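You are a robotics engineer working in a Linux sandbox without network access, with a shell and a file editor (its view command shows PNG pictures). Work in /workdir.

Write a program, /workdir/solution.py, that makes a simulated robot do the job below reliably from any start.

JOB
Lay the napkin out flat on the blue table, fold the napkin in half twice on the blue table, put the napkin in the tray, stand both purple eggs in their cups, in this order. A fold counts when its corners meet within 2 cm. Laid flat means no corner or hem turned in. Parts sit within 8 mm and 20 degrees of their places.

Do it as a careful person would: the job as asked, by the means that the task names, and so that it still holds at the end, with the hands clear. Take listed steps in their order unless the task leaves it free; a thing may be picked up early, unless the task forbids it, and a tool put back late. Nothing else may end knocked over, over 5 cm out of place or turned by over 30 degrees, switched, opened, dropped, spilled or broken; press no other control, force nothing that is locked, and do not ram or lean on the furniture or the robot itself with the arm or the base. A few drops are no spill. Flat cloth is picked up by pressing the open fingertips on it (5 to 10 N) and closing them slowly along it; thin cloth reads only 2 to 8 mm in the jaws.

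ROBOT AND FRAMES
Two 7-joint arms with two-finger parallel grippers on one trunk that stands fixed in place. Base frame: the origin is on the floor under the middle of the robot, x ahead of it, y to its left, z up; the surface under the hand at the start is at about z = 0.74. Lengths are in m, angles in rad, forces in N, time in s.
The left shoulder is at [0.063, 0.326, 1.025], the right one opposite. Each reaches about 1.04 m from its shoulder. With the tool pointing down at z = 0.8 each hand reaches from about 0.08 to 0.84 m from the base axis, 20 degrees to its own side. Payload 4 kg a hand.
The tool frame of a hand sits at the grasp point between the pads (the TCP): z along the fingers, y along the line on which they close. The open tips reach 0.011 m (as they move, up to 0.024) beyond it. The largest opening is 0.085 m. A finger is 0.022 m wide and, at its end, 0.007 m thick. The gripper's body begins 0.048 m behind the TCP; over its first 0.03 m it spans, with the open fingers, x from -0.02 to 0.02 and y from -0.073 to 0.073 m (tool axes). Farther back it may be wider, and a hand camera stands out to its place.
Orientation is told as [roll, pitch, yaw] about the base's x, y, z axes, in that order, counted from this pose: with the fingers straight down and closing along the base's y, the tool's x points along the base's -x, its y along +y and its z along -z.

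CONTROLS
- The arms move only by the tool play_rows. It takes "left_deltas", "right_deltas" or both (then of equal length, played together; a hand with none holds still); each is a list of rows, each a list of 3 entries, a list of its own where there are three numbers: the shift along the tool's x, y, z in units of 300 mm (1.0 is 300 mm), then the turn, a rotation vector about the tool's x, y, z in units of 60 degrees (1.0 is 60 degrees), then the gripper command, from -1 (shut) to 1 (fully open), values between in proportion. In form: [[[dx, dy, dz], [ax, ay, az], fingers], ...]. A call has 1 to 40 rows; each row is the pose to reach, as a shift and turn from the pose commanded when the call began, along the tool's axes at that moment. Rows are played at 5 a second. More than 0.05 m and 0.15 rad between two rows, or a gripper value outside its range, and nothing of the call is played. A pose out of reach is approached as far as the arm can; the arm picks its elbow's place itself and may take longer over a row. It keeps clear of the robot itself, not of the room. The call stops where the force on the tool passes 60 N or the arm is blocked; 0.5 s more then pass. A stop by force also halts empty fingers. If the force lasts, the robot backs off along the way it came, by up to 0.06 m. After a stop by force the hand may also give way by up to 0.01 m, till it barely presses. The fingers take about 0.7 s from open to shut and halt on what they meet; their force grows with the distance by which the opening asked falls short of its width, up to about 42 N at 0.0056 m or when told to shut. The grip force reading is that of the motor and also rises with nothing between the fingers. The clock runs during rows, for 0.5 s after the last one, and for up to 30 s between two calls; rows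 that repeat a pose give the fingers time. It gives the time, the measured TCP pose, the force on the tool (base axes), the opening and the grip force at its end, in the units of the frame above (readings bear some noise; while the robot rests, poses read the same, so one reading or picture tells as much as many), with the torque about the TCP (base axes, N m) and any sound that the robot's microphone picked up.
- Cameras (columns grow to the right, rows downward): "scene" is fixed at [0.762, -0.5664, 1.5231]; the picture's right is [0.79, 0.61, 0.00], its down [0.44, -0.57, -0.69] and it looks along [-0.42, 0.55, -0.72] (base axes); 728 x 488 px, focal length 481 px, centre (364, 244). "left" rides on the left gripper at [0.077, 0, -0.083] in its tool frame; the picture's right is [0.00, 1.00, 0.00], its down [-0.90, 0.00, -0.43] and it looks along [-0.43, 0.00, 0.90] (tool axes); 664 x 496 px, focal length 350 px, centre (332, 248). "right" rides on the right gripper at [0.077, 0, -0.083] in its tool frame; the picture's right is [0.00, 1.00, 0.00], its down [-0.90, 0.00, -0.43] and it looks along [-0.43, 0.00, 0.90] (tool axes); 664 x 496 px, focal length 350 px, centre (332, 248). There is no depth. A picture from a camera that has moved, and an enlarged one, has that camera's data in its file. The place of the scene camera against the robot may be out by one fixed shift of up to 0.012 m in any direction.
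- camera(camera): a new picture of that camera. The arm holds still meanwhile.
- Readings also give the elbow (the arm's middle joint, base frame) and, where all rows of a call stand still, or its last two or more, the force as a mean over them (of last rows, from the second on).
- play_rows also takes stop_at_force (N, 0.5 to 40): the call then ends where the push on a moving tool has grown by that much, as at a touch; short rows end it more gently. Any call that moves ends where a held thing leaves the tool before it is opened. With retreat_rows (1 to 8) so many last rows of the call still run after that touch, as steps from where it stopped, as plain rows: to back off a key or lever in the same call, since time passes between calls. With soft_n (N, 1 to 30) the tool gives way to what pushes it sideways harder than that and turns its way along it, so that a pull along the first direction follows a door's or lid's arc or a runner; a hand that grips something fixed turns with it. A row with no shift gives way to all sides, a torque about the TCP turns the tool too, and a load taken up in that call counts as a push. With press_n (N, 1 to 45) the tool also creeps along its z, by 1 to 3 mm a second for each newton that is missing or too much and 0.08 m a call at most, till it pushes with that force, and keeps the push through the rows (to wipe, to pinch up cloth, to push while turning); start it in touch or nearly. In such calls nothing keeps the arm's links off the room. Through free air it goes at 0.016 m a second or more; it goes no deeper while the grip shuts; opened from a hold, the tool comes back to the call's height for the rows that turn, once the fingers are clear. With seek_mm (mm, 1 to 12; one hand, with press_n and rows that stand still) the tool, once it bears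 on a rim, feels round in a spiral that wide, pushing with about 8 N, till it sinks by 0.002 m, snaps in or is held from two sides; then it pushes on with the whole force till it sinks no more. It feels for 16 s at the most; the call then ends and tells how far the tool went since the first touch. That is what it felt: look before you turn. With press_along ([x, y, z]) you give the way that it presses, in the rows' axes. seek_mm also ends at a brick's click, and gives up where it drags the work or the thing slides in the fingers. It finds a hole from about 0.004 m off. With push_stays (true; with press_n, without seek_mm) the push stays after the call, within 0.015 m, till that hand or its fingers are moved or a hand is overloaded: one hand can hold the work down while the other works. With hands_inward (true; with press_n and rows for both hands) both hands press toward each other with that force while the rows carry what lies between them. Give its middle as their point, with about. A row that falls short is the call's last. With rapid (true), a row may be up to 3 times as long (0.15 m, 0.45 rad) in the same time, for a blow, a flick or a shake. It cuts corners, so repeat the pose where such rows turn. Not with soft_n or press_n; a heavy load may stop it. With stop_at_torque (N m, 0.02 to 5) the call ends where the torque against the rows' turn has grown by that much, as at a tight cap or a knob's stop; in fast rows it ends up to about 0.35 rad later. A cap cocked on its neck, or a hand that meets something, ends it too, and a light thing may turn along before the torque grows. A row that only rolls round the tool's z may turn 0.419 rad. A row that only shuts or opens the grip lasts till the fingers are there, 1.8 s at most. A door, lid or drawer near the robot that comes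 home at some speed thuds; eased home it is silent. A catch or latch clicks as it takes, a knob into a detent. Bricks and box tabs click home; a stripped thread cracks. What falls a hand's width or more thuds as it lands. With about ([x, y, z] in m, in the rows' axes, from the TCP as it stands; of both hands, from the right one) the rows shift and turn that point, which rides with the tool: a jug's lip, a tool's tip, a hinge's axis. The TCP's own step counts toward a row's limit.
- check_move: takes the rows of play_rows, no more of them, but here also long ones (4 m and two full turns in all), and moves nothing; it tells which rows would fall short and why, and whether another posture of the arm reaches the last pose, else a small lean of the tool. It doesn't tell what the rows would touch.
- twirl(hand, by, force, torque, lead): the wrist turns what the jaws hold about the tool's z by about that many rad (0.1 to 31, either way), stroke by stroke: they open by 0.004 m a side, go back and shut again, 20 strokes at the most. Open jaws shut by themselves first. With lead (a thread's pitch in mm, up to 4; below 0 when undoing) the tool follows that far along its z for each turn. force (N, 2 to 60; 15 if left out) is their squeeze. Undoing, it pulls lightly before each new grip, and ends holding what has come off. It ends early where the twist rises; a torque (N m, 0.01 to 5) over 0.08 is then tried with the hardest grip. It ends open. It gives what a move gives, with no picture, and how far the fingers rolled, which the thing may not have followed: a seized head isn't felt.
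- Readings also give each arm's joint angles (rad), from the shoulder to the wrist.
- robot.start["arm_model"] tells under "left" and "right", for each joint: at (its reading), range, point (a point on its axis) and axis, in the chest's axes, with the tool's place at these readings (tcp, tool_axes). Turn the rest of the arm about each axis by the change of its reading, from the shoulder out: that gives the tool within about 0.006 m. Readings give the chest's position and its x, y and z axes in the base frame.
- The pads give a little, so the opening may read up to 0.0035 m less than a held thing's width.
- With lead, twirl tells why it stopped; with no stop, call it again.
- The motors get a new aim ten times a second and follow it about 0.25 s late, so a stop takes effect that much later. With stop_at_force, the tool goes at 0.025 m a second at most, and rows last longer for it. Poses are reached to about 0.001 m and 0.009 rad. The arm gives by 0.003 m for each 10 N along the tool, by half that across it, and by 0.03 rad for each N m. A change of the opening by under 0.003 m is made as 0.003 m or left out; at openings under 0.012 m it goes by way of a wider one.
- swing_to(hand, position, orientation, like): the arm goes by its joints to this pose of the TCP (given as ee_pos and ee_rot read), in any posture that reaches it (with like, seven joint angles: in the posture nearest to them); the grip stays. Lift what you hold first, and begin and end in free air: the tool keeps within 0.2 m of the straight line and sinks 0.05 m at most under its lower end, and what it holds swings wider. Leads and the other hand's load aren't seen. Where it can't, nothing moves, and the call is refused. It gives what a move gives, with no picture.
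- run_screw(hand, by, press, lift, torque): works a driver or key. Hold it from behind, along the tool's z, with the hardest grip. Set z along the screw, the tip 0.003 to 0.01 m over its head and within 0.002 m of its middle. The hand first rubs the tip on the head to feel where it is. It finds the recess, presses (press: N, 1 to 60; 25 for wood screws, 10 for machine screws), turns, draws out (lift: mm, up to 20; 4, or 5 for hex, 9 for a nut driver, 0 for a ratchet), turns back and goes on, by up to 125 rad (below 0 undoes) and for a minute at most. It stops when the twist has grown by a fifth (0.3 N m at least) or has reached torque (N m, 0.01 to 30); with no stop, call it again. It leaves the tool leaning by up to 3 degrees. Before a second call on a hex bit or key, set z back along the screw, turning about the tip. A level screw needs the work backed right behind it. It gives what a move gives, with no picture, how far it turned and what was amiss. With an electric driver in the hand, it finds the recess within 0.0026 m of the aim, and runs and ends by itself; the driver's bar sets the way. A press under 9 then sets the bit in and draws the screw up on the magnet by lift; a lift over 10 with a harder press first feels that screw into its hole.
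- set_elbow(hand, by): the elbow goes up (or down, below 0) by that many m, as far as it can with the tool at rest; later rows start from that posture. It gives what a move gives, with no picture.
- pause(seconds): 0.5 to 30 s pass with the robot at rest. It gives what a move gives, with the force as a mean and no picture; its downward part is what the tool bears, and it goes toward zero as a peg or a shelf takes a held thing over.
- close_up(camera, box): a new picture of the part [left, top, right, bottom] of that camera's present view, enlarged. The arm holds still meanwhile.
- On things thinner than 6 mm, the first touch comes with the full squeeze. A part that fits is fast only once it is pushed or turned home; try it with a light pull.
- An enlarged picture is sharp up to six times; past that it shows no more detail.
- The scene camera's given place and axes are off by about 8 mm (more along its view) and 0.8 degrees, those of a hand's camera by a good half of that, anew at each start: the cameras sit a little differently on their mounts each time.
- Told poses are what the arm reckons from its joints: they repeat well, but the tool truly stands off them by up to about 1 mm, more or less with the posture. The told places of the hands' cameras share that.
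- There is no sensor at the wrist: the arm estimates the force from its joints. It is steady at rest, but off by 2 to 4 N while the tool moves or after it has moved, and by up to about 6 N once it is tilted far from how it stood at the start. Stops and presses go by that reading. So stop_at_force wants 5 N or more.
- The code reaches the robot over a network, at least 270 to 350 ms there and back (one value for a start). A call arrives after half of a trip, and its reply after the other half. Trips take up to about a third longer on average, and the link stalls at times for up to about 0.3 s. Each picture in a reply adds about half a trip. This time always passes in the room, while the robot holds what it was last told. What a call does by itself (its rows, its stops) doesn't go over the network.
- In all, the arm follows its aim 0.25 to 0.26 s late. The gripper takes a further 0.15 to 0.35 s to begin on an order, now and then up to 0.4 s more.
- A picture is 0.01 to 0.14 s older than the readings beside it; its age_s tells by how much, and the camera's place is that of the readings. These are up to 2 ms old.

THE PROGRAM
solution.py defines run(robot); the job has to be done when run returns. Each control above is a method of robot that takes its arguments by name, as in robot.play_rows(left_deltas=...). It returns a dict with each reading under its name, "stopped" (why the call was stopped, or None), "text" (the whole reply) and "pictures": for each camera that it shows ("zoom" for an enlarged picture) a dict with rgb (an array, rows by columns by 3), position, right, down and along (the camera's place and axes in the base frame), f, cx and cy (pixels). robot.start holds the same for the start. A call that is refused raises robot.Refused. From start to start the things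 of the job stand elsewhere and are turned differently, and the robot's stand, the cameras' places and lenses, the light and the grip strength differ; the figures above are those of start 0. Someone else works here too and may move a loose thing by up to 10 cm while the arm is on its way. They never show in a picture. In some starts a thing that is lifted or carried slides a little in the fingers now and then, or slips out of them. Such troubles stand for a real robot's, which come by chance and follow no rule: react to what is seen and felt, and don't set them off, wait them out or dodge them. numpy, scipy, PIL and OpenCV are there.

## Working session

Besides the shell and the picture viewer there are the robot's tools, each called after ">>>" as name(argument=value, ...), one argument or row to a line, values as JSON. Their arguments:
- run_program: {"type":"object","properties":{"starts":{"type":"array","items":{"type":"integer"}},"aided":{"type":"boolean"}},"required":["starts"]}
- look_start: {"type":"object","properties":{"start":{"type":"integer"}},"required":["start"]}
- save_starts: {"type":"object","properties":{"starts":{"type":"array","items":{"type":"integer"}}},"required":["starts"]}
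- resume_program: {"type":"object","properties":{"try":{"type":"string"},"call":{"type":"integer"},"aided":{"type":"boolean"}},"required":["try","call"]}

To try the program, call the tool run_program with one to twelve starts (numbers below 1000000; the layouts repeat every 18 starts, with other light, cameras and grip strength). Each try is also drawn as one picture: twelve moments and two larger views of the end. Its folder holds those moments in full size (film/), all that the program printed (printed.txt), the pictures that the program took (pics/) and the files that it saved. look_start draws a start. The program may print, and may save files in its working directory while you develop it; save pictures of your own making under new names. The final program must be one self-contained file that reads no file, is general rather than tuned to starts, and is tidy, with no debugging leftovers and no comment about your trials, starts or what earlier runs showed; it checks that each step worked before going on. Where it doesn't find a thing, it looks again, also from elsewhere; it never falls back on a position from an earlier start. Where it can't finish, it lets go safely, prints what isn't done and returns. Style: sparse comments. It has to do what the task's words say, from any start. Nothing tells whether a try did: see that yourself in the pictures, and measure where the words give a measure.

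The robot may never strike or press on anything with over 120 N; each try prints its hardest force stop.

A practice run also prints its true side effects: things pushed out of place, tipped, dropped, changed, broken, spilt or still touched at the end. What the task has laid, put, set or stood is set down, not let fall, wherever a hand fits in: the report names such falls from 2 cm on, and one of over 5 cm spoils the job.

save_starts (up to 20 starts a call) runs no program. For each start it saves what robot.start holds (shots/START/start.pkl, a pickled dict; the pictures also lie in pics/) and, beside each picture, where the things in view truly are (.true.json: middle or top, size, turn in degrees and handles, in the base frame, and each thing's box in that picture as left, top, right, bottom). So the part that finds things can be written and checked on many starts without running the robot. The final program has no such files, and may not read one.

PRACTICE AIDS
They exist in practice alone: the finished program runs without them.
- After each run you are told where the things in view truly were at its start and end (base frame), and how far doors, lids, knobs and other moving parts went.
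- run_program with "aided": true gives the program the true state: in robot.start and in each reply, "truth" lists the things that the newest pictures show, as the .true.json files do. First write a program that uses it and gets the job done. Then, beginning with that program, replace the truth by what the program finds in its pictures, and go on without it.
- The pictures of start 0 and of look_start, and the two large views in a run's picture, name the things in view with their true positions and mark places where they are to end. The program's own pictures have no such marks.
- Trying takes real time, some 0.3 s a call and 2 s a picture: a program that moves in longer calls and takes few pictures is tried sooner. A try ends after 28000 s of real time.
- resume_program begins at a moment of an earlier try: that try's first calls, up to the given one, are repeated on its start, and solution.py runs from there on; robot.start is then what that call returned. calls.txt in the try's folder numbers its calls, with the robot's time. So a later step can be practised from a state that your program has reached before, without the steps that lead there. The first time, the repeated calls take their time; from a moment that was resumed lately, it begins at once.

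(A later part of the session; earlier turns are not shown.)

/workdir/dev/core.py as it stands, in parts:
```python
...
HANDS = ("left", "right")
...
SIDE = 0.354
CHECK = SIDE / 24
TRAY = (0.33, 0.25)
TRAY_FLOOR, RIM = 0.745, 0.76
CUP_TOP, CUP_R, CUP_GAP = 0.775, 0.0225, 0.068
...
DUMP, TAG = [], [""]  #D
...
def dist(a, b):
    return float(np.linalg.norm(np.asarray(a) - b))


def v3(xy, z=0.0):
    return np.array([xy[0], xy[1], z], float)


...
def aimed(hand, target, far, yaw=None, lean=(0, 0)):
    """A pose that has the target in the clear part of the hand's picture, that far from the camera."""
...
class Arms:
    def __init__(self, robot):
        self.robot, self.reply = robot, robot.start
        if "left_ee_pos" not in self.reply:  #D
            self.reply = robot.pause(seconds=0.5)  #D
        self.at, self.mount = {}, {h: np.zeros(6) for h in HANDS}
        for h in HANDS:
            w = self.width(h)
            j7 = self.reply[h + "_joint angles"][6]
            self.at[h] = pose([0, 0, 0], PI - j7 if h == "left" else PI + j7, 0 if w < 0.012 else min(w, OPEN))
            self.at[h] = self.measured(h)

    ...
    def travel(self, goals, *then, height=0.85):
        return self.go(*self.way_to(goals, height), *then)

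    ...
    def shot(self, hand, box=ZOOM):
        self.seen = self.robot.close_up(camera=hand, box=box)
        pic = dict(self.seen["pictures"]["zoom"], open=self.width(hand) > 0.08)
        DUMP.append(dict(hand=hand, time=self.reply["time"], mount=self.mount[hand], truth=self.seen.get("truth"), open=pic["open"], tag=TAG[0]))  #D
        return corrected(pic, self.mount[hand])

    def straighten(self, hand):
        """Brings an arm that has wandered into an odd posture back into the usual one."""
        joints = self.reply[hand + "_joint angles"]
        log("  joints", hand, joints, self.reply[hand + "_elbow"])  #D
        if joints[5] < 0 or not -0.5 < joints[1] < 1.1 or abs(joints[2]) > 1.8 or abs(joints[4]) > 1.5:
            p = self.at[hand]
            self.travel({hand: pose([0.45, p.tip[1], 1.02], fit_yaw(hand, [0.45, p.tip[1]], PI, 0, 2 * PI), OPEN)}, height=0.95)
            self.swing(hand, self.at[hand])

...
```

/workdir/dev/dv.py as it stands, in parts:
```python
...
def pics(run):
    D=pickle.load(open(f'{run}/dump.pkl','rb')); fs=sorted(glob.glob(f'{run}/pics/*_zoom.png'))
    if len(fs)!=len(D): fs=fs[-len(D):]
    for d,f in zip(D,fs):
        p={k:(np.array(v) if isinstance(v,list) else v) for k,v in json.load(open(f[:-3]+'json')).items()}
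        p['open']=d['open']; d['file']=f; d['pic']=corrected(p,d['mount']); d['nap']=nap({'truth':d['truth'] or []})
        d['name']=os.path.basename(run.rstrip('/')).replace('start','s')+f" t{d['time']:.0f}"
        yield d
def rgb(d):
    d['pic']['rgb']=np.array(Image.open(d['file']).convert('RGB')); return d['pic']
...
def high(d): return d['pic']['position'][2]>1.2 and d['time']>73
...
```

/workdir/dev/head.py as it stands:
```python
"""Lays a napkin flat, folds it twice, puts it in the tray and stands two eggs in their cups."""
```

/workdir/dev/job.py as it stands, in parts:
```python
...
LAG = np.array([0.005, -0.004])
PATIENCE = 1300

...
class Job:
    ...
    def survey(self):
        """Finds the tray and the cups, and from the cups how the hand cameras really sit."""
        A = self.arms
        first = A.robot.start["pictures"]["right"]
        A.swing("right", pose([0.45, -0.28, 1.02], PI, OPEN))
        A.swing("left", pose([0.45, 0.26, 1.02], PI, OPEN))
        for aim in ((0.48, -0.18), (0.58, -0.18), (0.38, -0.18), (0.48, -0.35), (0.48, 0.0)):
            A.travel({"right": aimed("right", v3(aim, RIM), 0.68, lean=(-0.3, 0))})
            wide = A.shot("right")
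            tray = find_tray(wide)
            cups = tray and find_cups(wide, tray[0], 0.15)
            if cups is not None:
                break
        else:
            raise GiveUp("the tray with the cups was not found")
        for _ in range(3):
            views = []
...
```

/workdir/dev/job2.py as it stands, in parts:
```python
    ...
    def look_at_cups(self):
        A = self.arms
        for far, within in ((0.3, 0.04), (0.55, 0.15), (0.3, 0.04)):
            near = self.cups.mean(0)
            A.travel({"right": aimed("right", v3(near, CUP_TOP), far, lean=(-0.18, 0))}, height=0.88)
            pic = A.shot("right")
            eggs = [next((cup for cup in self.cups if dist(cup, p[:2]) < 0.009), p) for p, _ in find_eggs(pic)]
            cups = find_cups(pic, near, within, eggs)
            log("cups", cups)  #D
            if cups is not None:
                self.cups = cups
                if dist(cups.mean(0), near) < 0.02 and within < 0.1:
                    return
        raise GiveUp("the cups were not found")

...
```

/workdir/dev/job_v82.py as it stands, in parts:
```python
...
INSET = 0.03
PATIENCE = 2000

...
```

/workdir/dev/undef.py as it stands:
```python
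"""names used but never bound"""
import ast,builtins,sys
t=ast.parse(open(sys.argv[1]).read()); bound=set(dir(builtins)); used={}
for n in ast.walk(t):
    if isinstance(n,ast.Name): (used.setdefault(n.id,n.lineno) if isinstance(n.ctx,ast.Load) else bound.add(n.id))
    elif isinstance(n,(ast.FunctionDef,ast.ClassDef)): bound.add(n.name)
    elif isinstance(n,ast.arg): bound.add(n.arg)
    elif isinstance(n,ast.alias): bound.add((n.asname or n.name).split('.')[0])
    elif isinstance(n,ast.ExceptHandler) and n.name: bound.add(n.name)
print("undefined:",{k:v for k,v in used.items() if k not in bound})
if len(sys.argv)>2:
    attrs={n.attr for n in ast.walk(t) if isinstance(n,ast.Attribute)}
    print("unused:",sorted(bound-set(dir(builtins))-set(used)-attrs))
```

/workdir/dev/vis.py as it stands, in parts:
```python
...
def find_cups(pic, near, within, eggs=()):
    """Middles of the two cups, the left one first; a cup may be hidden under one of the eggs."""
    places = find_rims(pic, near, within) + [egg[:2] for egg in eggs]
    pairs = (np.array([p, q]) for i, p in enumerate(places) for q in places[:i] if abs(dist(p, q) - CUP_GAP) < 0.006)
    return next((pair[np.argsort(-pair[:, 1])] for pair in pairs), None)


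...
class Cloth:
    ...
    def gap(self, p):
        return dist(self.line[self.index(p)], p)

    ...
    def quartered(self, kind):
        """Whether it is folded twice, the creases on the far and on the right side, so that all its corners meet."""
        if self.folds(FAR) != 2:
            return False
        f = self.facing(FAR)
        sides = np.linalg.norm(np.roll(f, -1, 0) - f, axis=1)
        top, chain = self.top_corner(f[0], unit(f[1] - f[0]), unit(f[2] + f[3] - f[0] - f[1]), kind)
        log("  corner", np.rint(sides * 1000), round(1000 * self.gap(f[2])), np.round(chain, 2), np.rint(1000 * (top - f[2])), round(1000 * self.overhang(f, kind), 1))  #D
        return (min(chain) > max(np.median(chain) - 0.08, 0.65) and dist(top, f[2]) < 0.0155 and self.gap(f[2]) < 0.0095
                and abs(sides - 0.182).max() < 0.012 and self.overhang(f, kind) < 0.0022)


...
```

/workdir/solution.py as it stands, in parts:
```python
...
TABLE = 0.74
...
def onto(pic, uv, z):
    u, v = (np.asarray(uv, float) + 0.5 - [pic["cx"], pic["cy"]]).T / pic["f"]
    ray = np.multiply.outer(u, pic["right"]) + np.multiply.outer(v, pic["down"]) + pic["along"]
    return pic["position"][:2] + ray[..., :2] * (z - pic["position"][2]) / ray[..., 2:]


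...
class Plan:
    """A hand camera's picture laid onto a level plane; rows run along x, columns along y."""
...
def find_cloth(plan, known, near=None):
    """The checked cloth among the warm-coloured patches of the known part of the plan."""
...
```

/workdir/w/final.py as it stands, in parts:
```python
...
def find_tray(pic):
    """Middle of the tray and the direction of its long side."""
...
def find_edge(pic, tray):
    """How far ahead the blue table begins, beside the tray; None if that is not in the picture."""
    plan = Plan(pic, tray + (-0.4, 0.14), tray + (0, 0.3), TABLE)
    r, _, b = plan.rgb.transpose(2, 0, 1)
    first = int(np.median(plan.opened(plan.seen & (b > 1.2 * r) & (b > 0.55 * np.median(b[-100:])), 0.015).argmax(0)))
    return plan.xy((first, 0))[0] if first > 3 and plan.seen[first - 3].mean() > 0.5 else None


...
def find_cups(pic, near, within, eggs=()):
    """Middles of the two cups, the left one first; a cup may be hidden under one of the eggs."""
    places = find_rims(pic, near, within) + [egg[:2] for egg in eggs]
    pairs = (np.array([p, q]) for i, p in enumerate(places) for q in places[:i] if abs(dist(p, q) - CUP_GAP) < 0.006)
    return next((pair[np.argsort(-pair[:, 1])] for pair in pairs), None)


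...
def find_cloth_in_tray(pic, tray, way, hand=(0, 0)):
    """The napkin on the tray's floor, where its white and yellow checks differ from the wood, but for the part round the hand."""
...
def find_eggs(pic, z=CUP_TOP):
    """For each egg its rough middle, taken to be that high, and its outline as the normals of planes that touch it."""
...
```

View /workdir/w/m.png

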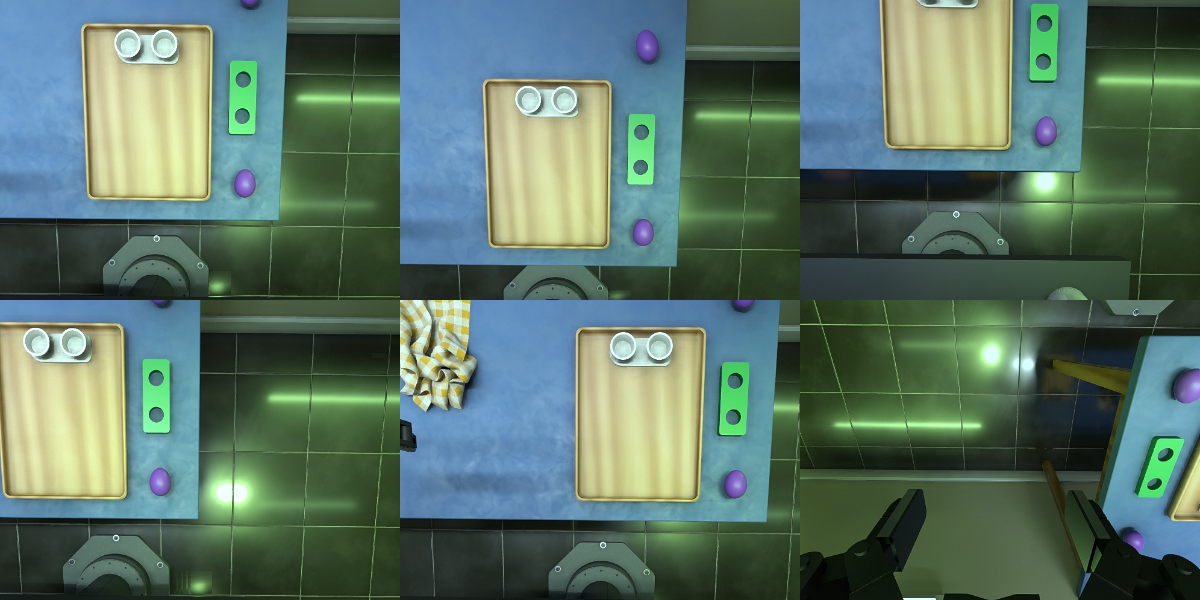

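```bash
cd /workdir/runs; nproc; for d in 088_*; do echo $d $(stat -c %y $d/log.txt | cut -c12-19) $(stat -c %y $d/calls.txt | cut -c12-19) $(ls -la --time-style=full-iso $d/pics | sed -n 4p | awk '{print $7}' | cut -c1-8) $(tail -1 $d/calls.txt | cut -c1-80); done; ls 088_start71; cd ../dev; cat dbg.py | head -80; cat strip.py
```

```text
2
088_start54 05:34:05 00:00:00 00:00:00 250 608.2 s play_rows
088_start55 05:45:08 00:00:00 00:00:00 417 1077.9 s play_rows
088_start56 05:40:59 00:00:00 00:00:00 330 821.9 s play_rows
088_start57 05:33:20 00:00:00 00:00:00 246 584.9 s play_rows
088_start58 05:40:12 00:00:00 00:00:00 341 855.0 s play_rows
088_start59 05:29:02 00:00:00 00:00:00 147 377.3 s play_rows
088_start60 05:30:23 00:00:00 00:00:00 224 513.5 s play_rows
088_start61 05:30:15 00:00:00 00:00:00 196 451.5 s play_rows
088_start62 05:32:31 00:00:00 00:00:00 217 519.2 s play_rows
088_start63 05:49:35 00:00:00 00:00:00 369 987.0 s play_rows
088_start69 05:14:31 00:00:00 00:00:00 13 34.0 s play_rows
088_start71 05:55:26 00:00:00 00:00:00 501 1336.6 s play_rows
calls.txt
dump.pkl
film
film.png
log.txt
pics
printed.txt
solution.py


real_run = run
VAR, SID = {}, [0]
RES = "0"


def report(tag, A, cloth, k=None):
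    T = nap(A.seen)
    c = np.array(T["own_corners"]) if T else np.zeros((4, 3))
    out = []
    for q in (cloth.points() if cloth else []):
        j = int(np.argmin(np.linalg.norm(c[:, :2] - q.p, axis=1)))
        if (q.match > 0.55 or dist(c[j, :2], q.p) < 0.008) and (k is None or dist(k.p, q.p) < 0.03):
            d = np.round((q.p - c[j, :2]) * 1000).astype(int)
            out.append(f"c{j}k{q.kind}:{q.match:.2f}({d[0]},{d[1]})")
    if tag == "close":
        return log("  close", *out)
    log(tag, A.reply["time"], T and T["lies_open"], "top", T and T["top_z"], [round(dist(c[i], c[i - 1]) * 1000) for i in range(4)], "z", np.round((c[:, 2] - TABLE) * 1000).astype(int),
        cloth and f"area {cloth.area / SIDE ** 2:.3f} {'' if cloth.whole else 'CUT'}", *out)


def run(robot):
    import traceback, pickle
    try:
        main(robot)
    except Exception:
        log("CRASH", traceback.format_exc())
    pickle.dump(DUMP, open("dump.pkl", "wb"))


def gaps(tag, A):
    T = nap(A.seen)
    if T:
        c = np.array(T["own_corners"])
        d = sorted(round(dist(p, q) * 1000) for p, q in itertools.combinations(c, 2))
        log(tag, A.reply["time"], "open", T["lies_open"], "gap", d[:2] if T["lies_open"] > 0.38 else d[-1])


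REF = []


def corners(tag, A, shoot=False, cam="left"):
    if shoot:
        TAG[0] = tag
        A.shot(cam)
    T = nap(A.seen)
    if T:
        c = np.array(T["own_corners"])
        q = np.stack([(c[:, :2] - REF[0]) @ REF[1], (c[:, :2] - REF[0]) @ REF[2], c[:, 2] - TABLE], 1)
        log("  @" + tag, str(np.round(q * 1000).astype(int).tolist()).replace(" ", ""), round(1000 * max(dist(p, q) for p in c for q in c)),
            round(1000 * max(dist(p[:2], q[:2]) for p in c for q in c)), [A.width(h) for h in HANDS if A.width(h) < 0.02])


def egg_truth(A):
    return [(t["centre"], t["yaw"], t["tilt"]) for t in A.seen.get("truth", []) if t["name"] == "purple egg"]


def hung(tag, A, along, origin=None, cam="left"):
    TAG[0] = tag
    A.shot(cam)
    T = nap(A.seen)
    if T:
        c = np.array(T["own_corners"])
        o = np.mean([A.at[h].tip[:2] for h in HANDS], 0) if origin is None else origin
        q = np.stack([(c[:, :2] - o) @ along, (c[:, :2] - o) @ perp(along), c[:, 2] - TABLE], 1)
        log("  @" + tag, str(np.round(q * 1000).astype(int).tolist()).replace(" ", ""), [A.width(h) for h in HANDS if A.width(h) < 0.02])


def placed(A, cloth, tray):
    T, tr = nap(A.seen), next((t for t in A.seen.get("truth", []) if "tray" in t["name"]), None)
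    if cloth and T and tr:
        c = np.array((tr.get("centre") or tr.get("top") or tr["top_centre"])[:2])
        C = np.array(T["own_corners"])
        log("TRAY", A.reply["time"], "gap", round(1000 * max(dist(p, q) for p in C for q in C)), "open", T["lies_open"], "true off", np.rint((np.array(T["centre"][:2]) - c) * 1000), "seen", np.rint((cloth.middle - tray) * 1000))


def resumed(robot):
    J = Job(robot); A = J.arms
    t = min(CAL, key=lambda t: abs(t - robot.start["time"]))
import re,sys
src="".join(open('/workdir/dev/'+f).read() for f in ('head.py','core.py','vis.py','egg.py','job.py','job2.py','fin.py'))
src="".join(l for l in src.splitlines(True) if not l.rstrip().endswith('#D'))
src=re.sub(r'\n{4,}','\n\n\n',src).strip()+"\n"
open(sys.argv[1],'w').write(src)
```

```bash
cd /workdir/dev; cp core.py core_v88.py; cp vis.py vis_v88.py; cp job.py job_v88.py; cp job2.py job2_v88.py
cat > t58.py <<'E'
from dv import *
import re
np.set_printoptions(suppress=True,precision=2,linewidth=150)
def hue(rgb):
    c = cv2.blur(rgb, (5, 5)).reshape(-1, 3) + 1.0
    h = (c / c[:, 1:2])[(c[:, 2] > 1.15 * c[:, 0]) & (c[:, 2] > 50)]
    return np.r_[len(h)/len(c),np.median(h[h[:, 2] >= np.median(h[:, 2])], 0)]
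seen={}
for r in sorted(glob.glob('../runs/*_start*'))[::-1]:
    s=int(re.search(r'start(\d+)',r).group(1))
    if s in seen: continue
    f=glob.glob(f'{r}/pics/000*left.png'); z=sorted(glob.glob(f'{r}/pics/*zoom.png'))
    if not f or not z or not os.path.exists(r+'/dump.pkl'): continue
    d=next(pics(r))
    if d['hand']!='right' or d['time']>40: continue
    seen[s]=np.r_[hue(np.array(Image.open(f[0]).convert('RGB'))),hue(rgb(d)['rgb'])]
a=np.array(list(seen.values())); print(len(a)); print(np.percentile(a,[0,5,25,50,75,95,100],axis=0)); print(seen[69])
E
python t58.py
```

```text
63
[[0.49 0.75 1.   1.15 0.23 0.69 1.   1.13]
 [0.56 0.79 1.   1.17 0.26 0.77 1.   1.17]
 [0.59 0.81 1.   1.22 0.4  0.82 1.   1.2 ]
 [0.63 0.82 1.   1.25 0.43 0.83 1.   1.23]
 [0.66 0.84 1.   1.28 0.47 0.85 1.   1.27]
 [0.71 0.86 1.   1.34 0.59 0.88 1.   1.31]
 [0.72 0.9  1.   1.35 0.6  0.9  1.   1.37]]
[0.71 0.87 1.   1.2  0.36 0.69 1.   1.31]
```

```bash
cd /workdir/dev; cat t52.py; cat > t59.py <<'E'
exec(open('t52.py').read().split('for ')[0])
E
timeout 200 python t52.py | tail -90
```

```text
from dv import *
S=pickle.load(open('../w/f2set.pkl','rb'))
S.sort(key=lambda o:o['gap'])
L=[]
def log(*a): L.append(' '.join(str(x.tolist() if hasattr(x,'tolist') else x) for x in a))
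import dv; dv.log=log
for o in S:
    d=o['d']; C=o['C']; c=np.array(d['nap']['centre'][:2]); L.clear()
    pl=Plan(rgb(d),c-0.2,c+0.2,0.741); cl=find_cloth(pl,pl.seen&(abs(pl.grid-c).max(2)<0.125))
    ok=cl.quartered(o['kind'])
    if ok or o['gap']<0.026: print(d['name'][:11],f"{1000*o['gap']:3.0f}",'OK ' if ok else '-- ',*L)
082_s27 t21   7 OK    corner [178.0, 180.0, 179.0, 178.0] 3 [0.99, 0.99, 0.99, 0.99, 0.99, 0.98, 0.97, 0.97] [1.0, -6.0] -3.7
083_s46 t27   7 OK    corner [180.0, 179.0, 180.0, 179.0] 5 [0.99, 0.99, 0.99, 0.99, 0.99, 0.99, 0.98, 0.98] [4.0, -1.0] 0.9
082_s20 t22   8 OK    corner [177.0, 185.0, 181.0, 174.0] 2 [0.99, 0.99, 0.99, 0.99, 0.99, 0.99, 0.98, 0.98] [3.0, -2.0] -0.8
083_s51 t41   8 OK    corner [178.0, 184.0, 183.0, 178.0] 2 [0.99, 0.99, 0.98, 0.98, 0.98, 0.98, 0.94, 0.94] [3.0, -2.0] 1.5
081_s39 t21   8 OK    corner [180.0, 183.0, 179.0, 180.0] 1 [0.99, 0.99, 0.99, 0.98, 0.99, 0.99, 0.98, 0.99] [-0.0, -2.0] -0.5
081_s29 t30   9 OK    corner [182.0, 181.0, 180.0, 178.0] 1 [0.99, 0.99, 0.99, 0.99, 0.98, 0.98, 0.99, 0.99] [2.0, -2.0] -0.3
082_s39 t28   9 OK    corner [177.0, 180.0, 180.0, 178.0] 4 [0.99, 0.99, 0.99, 0.99, 0.99, 0.99, 0.99, 0.99] [3.0, -1.0] 0.9
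080_s37 t20  10 --    corner [181.0, 185.0, 178.0, 185.0] 4 [0.98, 0.98, 0.98, 0.98, 0.97, 0.89, 0.54, 0.68] [-7.0, -7.0] -4.2
083_s47 t31  10 OK    corner [182.0, 181.0, 184.0, 178.0] 2 [0.99, 0.99, 0.99, 0.99, 0.99, 0.99, 0.99, 0.98] [-0.0, -6.0] 1.0
085_s26 t33  11 OK    corner [177.0, 187.0, 179.0, 176.0] 8 [0.99, 0.99, 0.99, 0.99, 0.98, 0.99, 0.98, 0.99] [9.0, -2.0] -2.9
086_s27 t22  11 OK    corner [177.0, 183.0, 180.0, 178.0] 6 [0.99, 0.98, 0.98, 0.98, 0.98, 0.98, 0.98, 0.95] [0.0, -5.0] -3.0
086_s28 t58  11 OK    corner [181.0, 180.0, 180.0, 179.0] 2 [0.99, 0.99, 0.99, 0.99, 0.99, 0.99, 0.98, 0.98] [1.0, -4.0] -1.5
081_s27 t21  11 OK    corner [181.0, 189.0, 179.0, 179.0] 3 [0.99, 0.99, 0.99, 0.98, 0.96, 0.94, 0.97, 0.96] [5.0, -2.0] 0.6
080_s30 t34  11 OK    corner [179.0, 183.0, 180.0, 185.0] 4 [0.99, 0.99, 0.99, 0.99, 0.99, 0.98, 0.98, 0.97] [-0.0, -8.0] -3.4
077_s36 t24  12 --    corner [166.0, 185.0, 182.0, 180.0] 5 [0.99, 0.94, 0.98, 0.98, 0.98, 0.97, 0.98, 0.98] [-1.0, -6.0] -1.2
086_s39 t24  12 OK    corner [177.0, 179.0, 181.0, 179.0] 3 [0.99, 0.99, 0.99, 0.99, 0.99, 0.99, 0.99, 0.99] [1.0, -7.0] -3.7
081_s37 t23  12 OK    corner [181.0, 185.0, 179.0, 180.0] 7 [0.99, 0.99, 0.99, 0.98, 0.97, 0.97, 0.96, 0.93] [0.0, -5.0] 0.1
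080_s34 t26  13 OK    corner [180.0, 188.0, 179.0, 180.0] 5 [0.99, 0.99, 0.99, 0.99, 0.99, 0.99, 0.99, 0.99] [3.0, -10.0] -4.5
080_s20 t20  13 OK    corner [178.0, 179.0, 176.0, 181.0] 4 [0.99, 0.99, 0.99, 0.99, 0.98, 0.98, 0.98, 0.98] [1.0, -7.0] -5.9
082_s29 t28  13 OK    corner [178.0, 184.0, 184.0, 174.0] 8 [0.99, 0.99, 0.99, 0.99, 0.98, 0.98, 0.98, 0.98] [8.0, -8.0] -0.3
085_s27 t21  13 OK    corner [180.0, 184.0, 178.0, 179.0] 3 [0.99, 0.99, 0.98, 0.99, 0.99, 0.98, 0.96, 0.97] [-1.0, -3.0] 0.1
086_s37 t21  13 OK    corner [178.0, 183.0, 180.0, 177.0] 5 [0.98, 0.98, 0.99, 0.99, 0.98, 0.98, 0.98, 0.98] [1.0, -8.0] -4.7
085_s37 t22  13 --    corner [180.0, 189.0, 180.0, 177.0] 3 [0.99, 0.99, 0.99, 0.98, 0.99, 0.96, 0.87, 0.94] [1.0, -6.0] 1.1
085_s33 t35  14 OK    corner [178.0, 180.0, 182.0, 178.0] 3 [0.99, 0.99, 0.99, 0.99, 0.99, 0.99, 0.99, 0.99] [2.0, -7.0] -1.6
082_s34 t32  14 OK    corner [179.0, 179.0, 183.0, 178.0] 2 [0.99, 0.99, 0.99, 0.99, 0.99, 0.99, 0.99, 0.99] [2.0, -12.0] -5.6
086_s39 t50  14 OK    corner [178.0, 180.0, 182.0, 178.0] 2 [0.99, 0.99, 0.99, 0.99, 0.99, 0.99, 0.99, 0.99] [3.0, -3.0] 0.8
086_s21 t47  14 OK    corner [180.0, 186.0, 183.0, 180.0] 2 [0.98, 0.99, 0.98, 0.98, 0.98, 0.98, 0.97, 0.97] [2.0, -7.0] -0.1
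086_s18 t22  14 OK    corner [176.0, 180.0, 180.0, 179.0] 4 [0.99, 0.99, 0.99, 0.99, 0.99, 0.99, 0.98, 0.99] [1.0, -6.0] -3.6
085_s34 t26  15 OK    corner [179.0, 185.0, 184.0, 178.0] 5 [0.99, 0.99, 0.99, 0.99, 0.99, 0.99, 0.99, 0.96] [0.0, -6.0] 0.5
083_s44 t31  15 OK    corner [179.0, 183.0, 184.0, 176.0] 4 [0.99, 0.99, 0.99, 0.99, 0.99, 0.99, 0.98, 0.99] [1.0, -4.0] 1.8
082_s25 t27  15 OK    corner [179.0, 192.0, 178.0, 176.0] 6 [0.99, 0.99, 0.98, 0.97, 0.93, 0.94, 0.93, 0.97] [12.0, 1.0] 0.0
082_s37 t31  16 OK    corner [177.0, 188.0, 187.0, 179.0] 9 [0.99, 0.98, 0.98, 0.99, 0.98, 0.98, 0.96, 0.96] [1.0, -13.0] -0.7
081_s22 t46  16 OK    corner [180.0, 190.0, 176.0, 180.0] 5 [0.99, 0.99, 0.99, 0.99, 0.98, 0.98, 0.97, 0.92] [6.0, -4.0] -1.5
085_s29 t24  16 OK    corner [180.0, 184.0, 178.0, 178.0] 2 [0.99, 0.99, 0.99, 0.99, 0.99, 0.99, 0.98, 0.95] [4.0, -3.0] 0.3
085_s28 t20  16 OK    corner [180.0, 187.0, 182.0, 178.0] 5 [0.99, 0.99, 0.99, 0.99, 0.99, 0.99, 0.98, 0.98] [6.0, -1.0] 1.6
083_s43 t36  16 -- 
083_s45 t33  16 --    corner [162.0, 188.0, 205.0, 173.0] 12 [0.99, 0.99, 0.98, 0.89, 0.89, 0.69, 0.95, 0.98] [-6.0, -30.0] -0.5
086_s36 t53  16 OK    corner [180.0, 182.0, 180.0, 175.0] 5 [0.99, 0.99, 0.99, 0.99, 0.98, 0.99, 0.99, 0.97] [6.0, -3.0] 1.0
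082_s26 t24  17 OK    corner [179.0, 180.0, 180.0, 177.0] 3 [0.99, 0.99, 0.98, 0.99, 0.99, 0.99, 0.99, 0.99] [1.0, -15.0] -9.9
080_s28 t20  17 OK    corner [179.0, 181.0, 187.0, 183.0] 5 [0.9, 0.96, 0.99, 0.99, 0.99, 0.98, 0.98, 0.98] [1.0, -12.0] -3.9
081_s28 t24  17 OK    corner [179.0, 187.0, 179.0, 180.0] 8 [0.98, 0.99, 0.99, 0.99, 0.98, 0.97, 0.93, 0.91] [1.0, -14.0] -6.2
080_s26 t24  18 OK    corner [181.0, 192.0, 181.0, 180.0] 6 [0.99, 0.99, 0.99, 0.99, 0.99, 0.99, 0.99, 0.99] [4.0, -8.0] -2.9
083_s53 t28  18 -- 
086_s25 t55  18 OK    corner [180.0, 191.0, 183.0, 178.0] 6 [0.99, 0.99, 0.99, 0.99, 0.99, 0.98, 0.98, 0.98] [3.0, -5.0] 0.8
079_s36 t24  18 OK    corner [182.0, 178.0, 179.0, 181.0] 3 [0.99, 0.99, 0.99, 0.99, 0.99, 0.99, 0.99, 0.99] [2.0, -2.0] -0.8
082_s28 t21  18 --    corner [179.0, 188.0, 179.0, 178.0] 6 [0.98, 0.99, 0.99, 0.99, 0.98, 0.97, 0.88, 0.94] [1.0, -8.0] -3.2
079_s27 t21  18 OK    corner [180.0, 179.0, 177.0, 179.0] 7 [0.98, 0.98, 0.99, 0.99, 0.98, 0.99, 0.98, 0.98] [2.0, -6.0] -3.0
081_s30 t30  19 OK    corner [180.0, 180.0, 175.0, 180.0] 6 [0.98, 0.99, 0.99, 0.99, 0.98, 0.97, 0.9, 0.92] [8.0, -0.0] 0.6
086_s30 t30  20 OK    corner [181.0, 188.0, 185.0, 180.0] 6 [0.99, 0.99, 0.99, 0.99, 0.99, 0.99, 0.99, 0.99] [1.0, -8.0] 0.6
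085_s30 t23  20 --    corner [179.0, 179.0, 181.0, 178.0] 3 [0.99, 0.99, 0.99, 0.98, 0.99, 0.99, 0.99, 0.98] [6.0, -1.0] 3.0
077_s40 t28  20 --    corner [179.0, 164.0, 181.0, 165.0] 5 [0.99, 0.99, 0.98, 0.96, 0.99, 0.98, 0.98, 0.91] [4.0, -3.0] -0.3
086_s37 t58  20 --    corner [178.0, 188.0, 187.0, 180.0] 2 [0.98, 0.98, 0.99, 0.99, 0.98, 0.96, 0.9, 0.93] [0.0, -15.0] -0.3
086_s19 t21  21 --    corner [182.0, 183.0, 182.0, 176.0] 5 [0.99, 0.99, 0.99, 0.99, 0.98, 0.99, 0.99, 0.99] [6.0, -2.0] 3.9
077_s36 t23  22 --    corner [169.0, 183.0, 178.0, 181.0] 3 [0.98, 0.57, 0.92, 0.82, 0.71, 0.81, 0.91, 0.4] [-3.0, -4.0] -1.1
082_s36 t19  23 --    corner [178.0, 182.0, 180.0, 176.0] 6 [0.99, 0.99, 0.99, 0.99, 0.99, 0.97, 0.86, 0.94] [0.0, -17.0] -8.0
077_s39 t22  23 --    corner [176.0, 160.0, 173.0, 183.0] 2 [0.9, 0.56, 0.84, 0.55, -0.05, 0.21, 0.0, 0.7] [-16.0, -7.0] -5.4
077_s34 t28  23 --    corner [158.0, 167.0, 197.0, 173.0] 11 [0.95, 0.83, 0.82, 0.66, 0.65, 0.42, 0.81, 0.54] [9.0, -19.0] 0.6
086_s28 t22  24 --    corner [180.0, 179.0, 177.0, 178.0] 2 [0.99, 0.99, 0.99, 0.99, 0.99, 0.98, 0.97, 0.9] [5.0, 1.0] -0.1
078_s35 t35  25 --    corner [176.0, 176.0, 190.0, 181.0] 12 [0.99, 0.98, 0.99, 0.97, 0.93, 0.88, 0.96, 0.97] [12.0, -5.0] 6.8
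086_s21 t21  25 --    corner [179.0, 181.0, 187.0, 178.0] 7 [0.98, 0.98, 0.99, 0.98, 0.99, 0.98, 0.98, 0.97] [4.0, -5.0] 2.6
083_s52 t30  51 OK    corner [180.0, 180.0, 181.0, 178.0] 2 [0.99, 0.99, 0.99, 0.99, 0.99, 0.98, 0.98, 0.98] [0.0, -4.0] 1.4
```

```bash
cd /workdir/runs; for d in 083_* 08[4-7]_*; do grep -hE "^(FOLD|TRAY)" $d/log.txt | awk -v d=$d '/^FOLD/{f=$NF} /^TRAY/{t=t" "$4} END{if(t!="")print d,f,"->",t}'; done; grep -h "  corner" 088_start{57,59,60,61,62}/log.txt; cat ../dev/head.py
```

```text
083_start44 15 ->  15 16
083_start46 7 ->  11
083_start47 10 ->  12 11
083_start48 33 ->  32 31
083_start49 163 ->  169
083_start50 70 ->  72
083_start51 8 ->  9 10
083_start52 51 ->  53 53
  corner 179 5 0.98 [3.0, -2.0]
  corner 180 6 0.96 [5.0, 3.0]
  corner [181.0, 182.0, 182.0, 182.0] 4 [0.99, 0.99, 0.99, 0.99, 0.99, 0.99, 0.98, 0.98] [2.0, -3.0] 0.5
  corner 179 4 0.99 [3.0, -3.0]
  corner 179 3 0.98 [3.0, 1.0]
  corner [178.0, 186.0, 180.0, 177.0] 5 [0.99, 0.99, 0.99, 0.99, 0.99, 0.99, 0.97, 0.97] [6.0, -6.0] -3.1
  corner 177 3 0.98 [3.0, -2.0]
  corner 179 4 0.97 [4.0, 2.0]
  corner [182.0, 182.0, 183.0, 181.0] 2 [0.99, 0.99, 0.99, 0.99, 0.99, 0.98, 0.98, 0.98] [1.0, -4.0] 1.3
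  corner 178 4 0.99 [4.0, -3.0]
  corner 179 3 0.99 [4.0, 1.0]
  corner [178.0, 180.0, 180.0, 178.0] 3 [0.99, 0.99, 0.99, 0.99, 0.99, 0.99, 0.98, 0.99] [1.0, -8.0] -4.4
  corner 179 6 0.98 [4.0, -3.0]
  corner 178 0 0.98 [2.0, 0.0]
  corner [177.0, 185.0, 181.0, 177.0] 8 [0.99, 0.99, 0.99, 0.99, 0.99, 0.99, 0.99, 0.99] [5.0, -10.0] -7.0
"""Lays a napkin flat, folds it twice, puts it in the tray and stands two eggs in their cups."""
```

```bash
cd /workdir/dev; python - <<'E'
import re
def sub(f,a,b):
    s=open(f).read(); assert s.count(a)==1,(f,a,s.count(a)); open(f,'w').write(s.replace(a,b))
sub('core.py','''TRAY = (0.33, 0.25)
''','''TABLE_HUE = np.array([0.82, 1.0, 1.24])
TRAY = (0.33, 0.25)
''')
sub('core.py','''        self.at, self.mount = {}, {h: np.zeros(6) for h in HANDS}
''','''        self.at, self.mount, self.gains = {}, {h: np.zeros(6) for h in HANDS}, {h: np.ones(3) for h in HANDS}
''')
sub('core.py','''        DUMP.append(dict(hand=hand,''','''        pic["rgb"] = (pic["rgb"] * self.gains[hand]).astype(np.float32)
        DUMP.append(dict(hand=hand,''')
sub('core.py','''    def straighten(self, hand):''','''    def balance(self, hand):
        """Takes the colour cast out of a camera that looks at the table."""
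        rgb = cv2.blur(self.shot(hand)["rgb"], (5, 5)).reshape(-1, 3) + 1
        hues = (rgb / rgb[:, 1:2])[(rgb[:, 2] > 1.15 * rgb[:, 0]) & (rgb[:, 2] > 50)]
        if len(hues) > 0.15 * len(rgb):
            self.gains[hand] *= TABLE_HUE / np.median(hues[hues[:, 2] >= np.median(hues[:, 2])], 0)

    def straighten(self, hand):''')
sub('job.py','''        first = A.robot.start["pictures"]["right"]
''','')
sub('job.py','''        for aim in ((0.48, -0.18), (0.58, -0.18), (0.38, -0.18), (0.48, -0.35), (0.48, 0.0)):
            A.travel({"right": aimed("right", v3(aim, RIM), 0.68, lean=(-0.3, 0))})
''','''        A.balance("left")
        for aim in ((0.48, -0.18), (0.58, -0.18), (0.38, -0.18), (0.48, -0.35), (0.48, 0.0)):
            A.travel({"right": aimed("right", v3(aim, RIM), 0.68, lean=(-0.3, 0))})
            A.balance("right")
''')
sub('job.py','PATIENCE = 1300','PATIENCE = 2000')
sub('vis.py','''    pairs = (np.array([p, q]) for i, p in enumerate(places) for q in places[:i] if abs(dist(p, q) - CUP_GAP) < 0.006)
''','''    pairs = (np.array([p, q]) for i, p in enumerate(places) for q in places[:i]
             if abs(dist(p, q) - CUP_GAP) < 0.006 and abs(p[1] - q[1]) > 0.8 * CUP_GAP and dist((p + q) / 2, near) < within + 0.03)
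''')
sub('vis.py','dist(top, f[2]) < 0.0155 and self.gap(f[2])','dist(top, f[2]) < 0.0125 and self.gap(f[2])')
sub('job2.py','if dist(cup, p[:2]) < 0.009), p)','if dist(cup, p[:2]) < 0.02), p)')
E
grep -n "first" job.py | head; cd ../runs; grep -lE "CRASH" 07[5-9]*/log.txt 08*/log.txt; grep -hE "Stopped" 06*/printed.txt 07*/printed.txt 08*/printed.txt | sort | uniq -c; grep -E "cups|EGGS|fit|try|grip|set " 088_start59/log.txt | tail -22 | cut -c1-200; grep -hE "EGGS" 088_start{54,55,56,57,58,60,61,62,71}/log.txt | cut -c1-120
```

```text
99:    for worth, span, firsts, seconds in hem_stretches(cloth):
100:        for first, second, way in itertools.product(firsts, seconds, (1, -1)):
101:            holds = dict(zip(HANDS, (second, first)[::way]))
102:            chord, (dx, dy) = dist(first.p, second.p), holds["left"].p - holds["right"].p
106:            score = worth + 4 * chord - abs(dx) - 0.5 * (bool(first.slant) + bool(second.slant)) - sum(map(awkward, poses.values()))
109:                options.append((score, holds, max(span - 0.005, min(chord, 0.26)) - 0.018 * (bool(first.slant) + bool(second.slant)), way))
361:        first = min(range(4), key=lambda i: frame[i] @ (1, -1))
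362:        for pair in ((first, first + 1), (first - 1, first - 2)):
490:        # The left hand first slides the top layer back a little, so that its outer finger meets the bottom layer first.
077_start32/log.txt
078_start28/log.txt
079_start23/log.txt
080_start35/log.txt
083_start42/log.txt
083_start43/log.txt
083_start45/log.txt
083_start53/log.txt
086_start18/log.txt
086_start27/log.txt
086_start30/log.txt
086_start31/log.txt
087_start19/log.txt
      1 Stopped: the cups were not found
      1 Stopped: the napkin would not fold with its corners meeting
      1 Stopped: the tray with the cups was not found
cups right 0.45 [[0.573, -0.0954], [0.5735, -0.1633]]
cups right 0.45 [[0.5739, -0.0925], [0.5745, -0.1596]]
cups right 0.4 [[0.5732, -0.0954], [0.5738, -0.1634]]
cups right 0.2 [[0.5746, -0.0962], [0.5752, -0.163]]
cups right 0.2 [[0.5747, -0.0962], [0.5752, -0.1628]]
cups right 0.4 [[0.5754, -0.0946], [0.576, -0.1625]]
cups left 0.45 [[0.5737, -0.0896], [0.5734, -0.1584]]
cups left 0.45 [[0.5712, -0.0896], [0.571, -0.158]]
cups left 0.4 [[0.5702, -0.0953], [0.5695, -0.1651]]
cups left 0.2 [[0.5718, -0.0961], [0.5712, -0.1657]]
cups left 0.2 [[0.5781, -0.0906], [0.5777, -0.1602]]
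cups left 0.4 [[0.5796, -0.0898], [0.5794, -0.1587]]
cups [[0.575, -0.0955], [0.5752, -0.164]]
EGGS 324.3 [[0.4011, -0.345, 0.775], [0.6071, -0.3214, 0.775]] [None, None] []
  fit 3 [0.3996, -0.3469, 0.7614] [-0.9917, -0.1282, 0.0125] 0.1163
  try 4.04 [0.3975, -0.3472, 0.7537] 3.2701 [0.272, 0.0352] [0.5717, -0.0875, 0.7838] 1.9635 [0.2995, -0.723] 0.804
  fit 4 [0.3996, -0.3469, 0.7614] [-0.9917, -0.1264, 0.0246] 0.1093
  grip 345.5 0.042 15.9 [-0.323, 0.766, -0.452, 1.909, 0.438, 0.864, -0.274]
  set 353.0 0.042 [-1.4, 3.8, 5.2] [-0.18, 1.122, -0.468, 1.23, -0.358, 1.124, -1.068]
cups [[0.5752, -0.1648], [0.5146, -0.1841]]
cups [[0.574, -0.0908], [0.5752, -0.1645]]
cups [[0.5751, -0.1648], [0.5146, -0.184]]
EGGS 501.4 [[0.382, -0.3945, 0.775], [0.4499, -0.3947, 0.775]] [None, None] []
EGGS 541.2 [[0.3816, -0.3945, 0.775], [0.5754, -0.1394, 0.775]] [None, 0] []
EGGS 590.7 [[0.5758, -0.1389, 0.775], [0.5781, -0.2118, 0.775]] [0, 1] []
EGGS 858.5 [[0.3469, -0.4103, 0.775], [0.6595, -0.3928, 0.775]] [None, None] []
EGGS 901.5 [[0.5761, -0.1948, 0.775], [0.6594, -0.3925, 0.775]] [0, None] []
EGGS 944.0 [[0.575, -0.1917, 0.775], [0.6593, -0.3926, 0.775]] [0, None] []
EGGS 994.0 [[0.5751, -0.1922, 0.775], [0.5757, -0.2573, 0.775]] [0, 1] []
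EGGS 1016.2 [[0.5752, -0.1923, 0.775], [0.5757, -0.2574, 0.775]] [0, 1] []
EGGS 1057.8 [[0.5745, -0.2637, 0.775], [0.5747, -0.1942, 0.775]] [1, 0] []
EGGS 719.0 [[0.4176, -0.4065, 0.775], [0.4857, -0.4093, 0.775]] [None, None] []
EGGS 759.1 [[0.4858, -0.41, 0.775], [0.5302, -0.1907, 0.775]] [None, 0] []
EGGS 804.5 [[0.5302, -0.19, 0.775], [0.5314, -0.26, 0.775]] [0, 1] []
EGGS 436.5 [[0.444, -0.309, 0.775], [0.7642, -0.2955, 0.775]] [None, None] []
EGGS 478.5 [[0.6755, -0.0944, 0.775], [0.7642, -0.2955, 0.775]] [0, None] []
EGGS 516.4 [[0.6723, -0.0926, 0.775], [0.7642, -0.2955, 0.775]] [0, None] []
EGGS 565.5 [[0.6727, -0.0962, 0.775], [0.6745, -0.1661, 0.775]] [0, 1] []
EGGS 682.5 [[0.5425, -0.4038, 0.775], [0.7113, -0.4354, 0.775]] [None, None] []
EGGS 722.8 [[0.6291, -0.1926, 0.775], [0.7116, -0.4356, 0.775]] [0, None] []
EGGS 773.7 [[0.628, -0.2577, 0.775], [0.6288, -0.1928, 0.775]] [1, 0] []
EGGS 794.9 [[0.6281, -0.2579, 0.775], [0.6289, -0.193, 0.775]] [1, 0] []
EGGS 836.0 [[0.6277, -0.2624, 0.775], [0.6284, -0.1929, 0.775]] [1, 0] []
EGGS 364.6 [[0.4282, -0.3948, 0.775], [0.56, -0.4068, 0.775]] [None, None] []
EGGS 403.6 [[0.5601, -0.407, 0.775], [0.6325, -0.1796, 0.775]] [None, 0] []
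EGGS 445.2 [[0.5598, -0.4072, 0.775], [0.6326, -0.1841, 0.775]] [None, 0] []
EGGS 492.5 [[0.6326, -0.1839, 0.775], [0.635, -0.2521, 0.775]] [0, 1] []
EGGS 333.2 [[0.4713, -0.4198, 0.775], [0.6566, -0.4287, 0.775]] [None, None] []
EGGS 387.0 [[0.6284, -0.1933, 0.775], [0.6565, -0.4286, 0.775]] [0, None] []
EGGS 434.2 [[0.6283, -0.1933, 0.775], [0.6299, -0.2619, 0.775]] [0, 1] []
EGGS 412.3 [[0.4423, -0.4667, 0.775], [0.7711, -0.4141, 0.775]] [None, None] []
EGGS 451.5 [[0.6284, -0.242, 0.775], [0.7708, -0.4142, 0.775]] [0, None] []
EGGS 501.6 [[0.627, -0.3124, 0.775], [0.6287, -0.242, 0.775]] [1, 0] []
EGGS 1221.8 [[0.4651, -0.4282, 0.775], [0.6545, -0.401, 0.775]] [None, None] []
EGGS 1261.0 [[0.4654, -0.4281, 0.775], [0.6807, -0.1879, 0.775]] [None, 0] []
EGGS 1318.6 [[0.6793, -0.2602, 0.775], [0.6806, -0.1892, 0.775]] [1, 0] []
```

```bash
cd /workdir/runs; for f in $(grep -lE "CRASH" 07[5-9]*/log.txt 08*/log.txt); do echo $f $(grep -vE "^\s*$" $f | tail -1 | cut -c1-150); done
cd ../dev; cat > t60.py <<'E'
from dv import *
def gains(rgb0):
    g=np.ones(3)
    rgb = cv2.blur(rgb0.astype(np.float32), (5, 5)).reshape(-1, 3) + 1
    hues = (rgb / rgb[:, 1:2])[(rgb[:, 2] > 1.15 * rgb[:, 0]) & (rgb[:, 2] > 50)]
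    if len(hues) > 0.15 * len(rgb):
        g *= TABLE_HUE / np.median(hues[hues[:, 2] >= np.median(hues[:, 2])], 0)
    return g
for r in sorted(glob.glob('../runs/088*')):
    ds=list(pics(r))
    G={'right':gains(rgb(ds[0])['rgb']),'left':gains(np.array(Image.open(glob.glob(f'{r}/pics/000*left.png')[0]).convert('RGB')))}
    def bal(d):
        p=dict(rgb(d)); p['rgb']=(p['rgb']*G[d['hand']]).astype(np.float32); return p
    p=bal(ds[0]); t=find_tray(p); c=t and find_cups(p,t[0],0.15)
    out=[r[-2:],np.round(G['left'],2),np.round(G['right'],2),t and np.round(t[0],3),None if c is None else np.round(c,3).tolist(),len(list(find_eggs(p))),len(list(find_eggs(rgb(ds[0]))))]
    if len(ds)>13:
        out.append(sum(find_cups(bal(d),c.mean(0),0.04) is not None for d in ds[1:13]))
        out+= [find_edge(bal(ds[13]),t[0]),find_edge(rgb(ds[13]),t[0])]
        for d in [d for d in ds if d['tag']=='tray'][-1:]:
            for q in (bal(d),rgb(d)):
                tt=find_tray(q); cl=tt and find_cloth_in_tray(q,*tt); out.append(cl and (round(cl.area/SIDE**2,3),np.round(cl.middle,4).tolist()))
    print(*out)
ds=list(pics('../runs/088_start59'))
known=np.array([[0.575, -0.0955], [0.5752, -0.164]])
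for d,w in zip(ds[-3:],(0.04,0.15,0.04)):
    pic=rgb(d); eggs=[next((cup for cup in known if dist(cup, p[:2]) < 0.02), p) for p, _ in find_eggs(pic)]
    print(eggs,find_cups(pic,known.mean(0),w,eggs))
E
python t60.py
```

```text
077_start32/log.txt <run_path>.GiveUp: time
078_start28/log.txt <run_path>.GiveUp: time
079_start23/log.txt <run_path>.GiveUp: time
080_start35/log.txt <run_path>.GiveUp: time
083_start42/log.txt ZeroDivisionError: division by zero
083_start43/log.txt ZeroDivisionError: division by zero
083_start45/log.txt ZeroDivisionError: division by zero
083_start53/log.txt ZeroDivisionError: division by zero
086_start18/log.txt <run_path>.GiveUp: second redo
086_start27/log.txt <run_path>.GiveUp: second redo
086_start30/log.txt <run_path>.GiveUp: time
086_start31/log.txt <run_path>.GiveUp: time
087_start19/log.txt <run_path>.GiveUp: time
54 [1.02 1.   1.02] [1.   1.   1.06] [ 0.458 -0.188] [[0.581, -0.153], [0.581, -0.221]] 2 2 11 0.24699994468688963 0.24699994468688963 None None
55 [1.01 1.   1.01] [0.98 1.   1.01] [ 0.443 -0.232] [[0.568, -0.198], [0.568, -0.266]] 2 2 12 0.24599995899200439 0.24599995899200439 None None
56 [1.   1.   0.99] [1.03 1.   0.99] [ 0.398 -0.231] [[0.521, -0.197], [0.521, -0.265]] 2 2 12 0.19899997210502623 0.19899997210502623 None None
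57 [0.98 1.   1.06] [0.95 1.   1.08] [ 0.544 -0.128] [[0.666, -0.094], [0.666, -0.162]] 1 1 12 0.347999969959259 0.348999969959259 None None
58 [0.95 1.   0.98] [1.01 1.   0.99] [ 0.505 -0.234] [[0.628, -0.199], [0.628, -0.267]] 2 2 12 0.2979999952316284 0.2979999952316284 None None
59 [1.   1.   0.95] [1.   1.   0.95] [ 0.45  -0.127] [[0.573, -0.092], [0.573, -0.159]] 2 2 12 0.2479521255493164 0.2479521255493164 None None
60 [1.03 1.   0.92] [0.97 1.   0.96] [ 0.498 -0.232] [[0.623, -0.196], [0.623, -0.265]] 2 2 12 0.297999906539917 0.297999906539917 None None
61 [1.03 1.   0.95] [0.98 1.   1.  ] [ 0.503 -0.229] [[0.628, -0.196], [0.627, -0.264]] 2 2 12 0.2983273100852966 0.2983273100852966 None None
62 [1.09 1.   0.93] [1.02 1.   0.98] [ 0.497 -0.279] [[0.62, -0.245], [0.62, -0.313]] 1 1 12 0.2980000088214874 0.2980000088214874 None None
63 [1.   1.   0.98] [1.   1.   0.97] [ 0.395 -0.076] [[0.518, -0.042], [0.518, -0.11]] 2 2 12 0.19700001072883605 0.19700001072883605
69 [0.94 1.   1.04] [1.19 1.   0.95] [ 0.542 -0.079] [[0.665, -0.046], [0.664, -0.113]] 1 1
71 [1.06 1.   1.03] [0.96 1.   1.09] [ 0.547 -0.229] [[0.67, -0.196], [0.67, -0.263]] 2 2 12 0.3479999387860298 0.3479999387860298 None None
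[array([ 0.575 , -0.0955])] [[ 0.575      -0.0955    ]
 [ 0.57519869 -0.16483784]]
[array([ 0.575 , -0.0955]), array([ 0.60724385, -0.32197122,  0.775     ])] [[ 0.575      -0.0955    ]
 [ 0.57523128 -0.16449889]]
[array([ 0.575 , -0.0955])] [[ 0.575      -0.0955    ]
 [ 0.57511999 -0.16469465]]
```

```bash
cd /workdir/dev; cat > t61.py <<'E'
exec(open('t60.py').read().split('for r in')[0])
for r in [f'../runs/088_start{s}' for s in (54,57,60,62,71)]:
    ds=list(pics(r))
    G={'right':gains(rgb(ds[0])['rgb']),'left':gains(np.array(Image.open(glob.glob(f'{r}/pics/000*left.png')[0]).convert('RGB')))}
    def bal(d):
        p=dict(rgb(d)); p['rgb']=(p['rgb']*G[d['hand']]).astype(np.float32); return p
    out=[r[-2:]]
    i=max(i for i,d in enumerate(ds) if d['tag']=='steer')
    for q in (bal(ds[i+1]),rgb(ds[i+1])):
        tt=find_tray(q); cl=tt and find_cloth_in_tray(q,*tt); out.append(cl and (round(float(cl.area/SIDE**2),3),np.round(cl.middle-tt[0],4).tolist()))
    d=[d for d in ds if d['tag']=='pressed' and high(d)][-1]
    for q in (bal(d),rgb(d)):
        c=onto(q,[332,248],TABLE); pl=Plan(q,c-0.3,c+0.3,0.741); cl=find_cloth(pl,pl.seen&(pl.grid[...,1]>tt[0][1]+0.145)); out.append(round(float(cl.area/SIDE**2),4))
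    print(*out)
E
python t61.py; python strip.py ../solution.py; python undef.py ../solution.py x; python -m pyflakes ../solution.py; grep -nE "log\(|TAG|VAR|DUMP|#D" ../solution.py; wc -l ../solution.py; cp ../solution.py final_089.py
```

```text
54 (0.248, [0.0021, -0.0066]) (0.248, [0.002, -0.0066]) 1.0154 1.0154
57 (0.234, [0.0009, -0.002]) (0.234, [0.001, -0.003]) 1.0007 1.0008
60 (0.236, [0.0025, 0.0001]) (0.235, [0.0024, 0.0003]) 0.9921 0.9919
62 (0.23, [0.0046, 0.0014]) (0.23, [0.0046, 0.0014]) 1.0053 1.0049
71 (0.241, [0.0035, 0.0071]) (0.241, [0.0036, 0.0062]) 0.9943 0.9942
undefined: {}
unused: ['_', '__init__']
331:    blue = np.log(cv2.GaussianBlur(plan.rgb[..., 2], (0, 0), 0.8) + 10)
1443 ../solution.py
python3.13: No module named pyflakes
```

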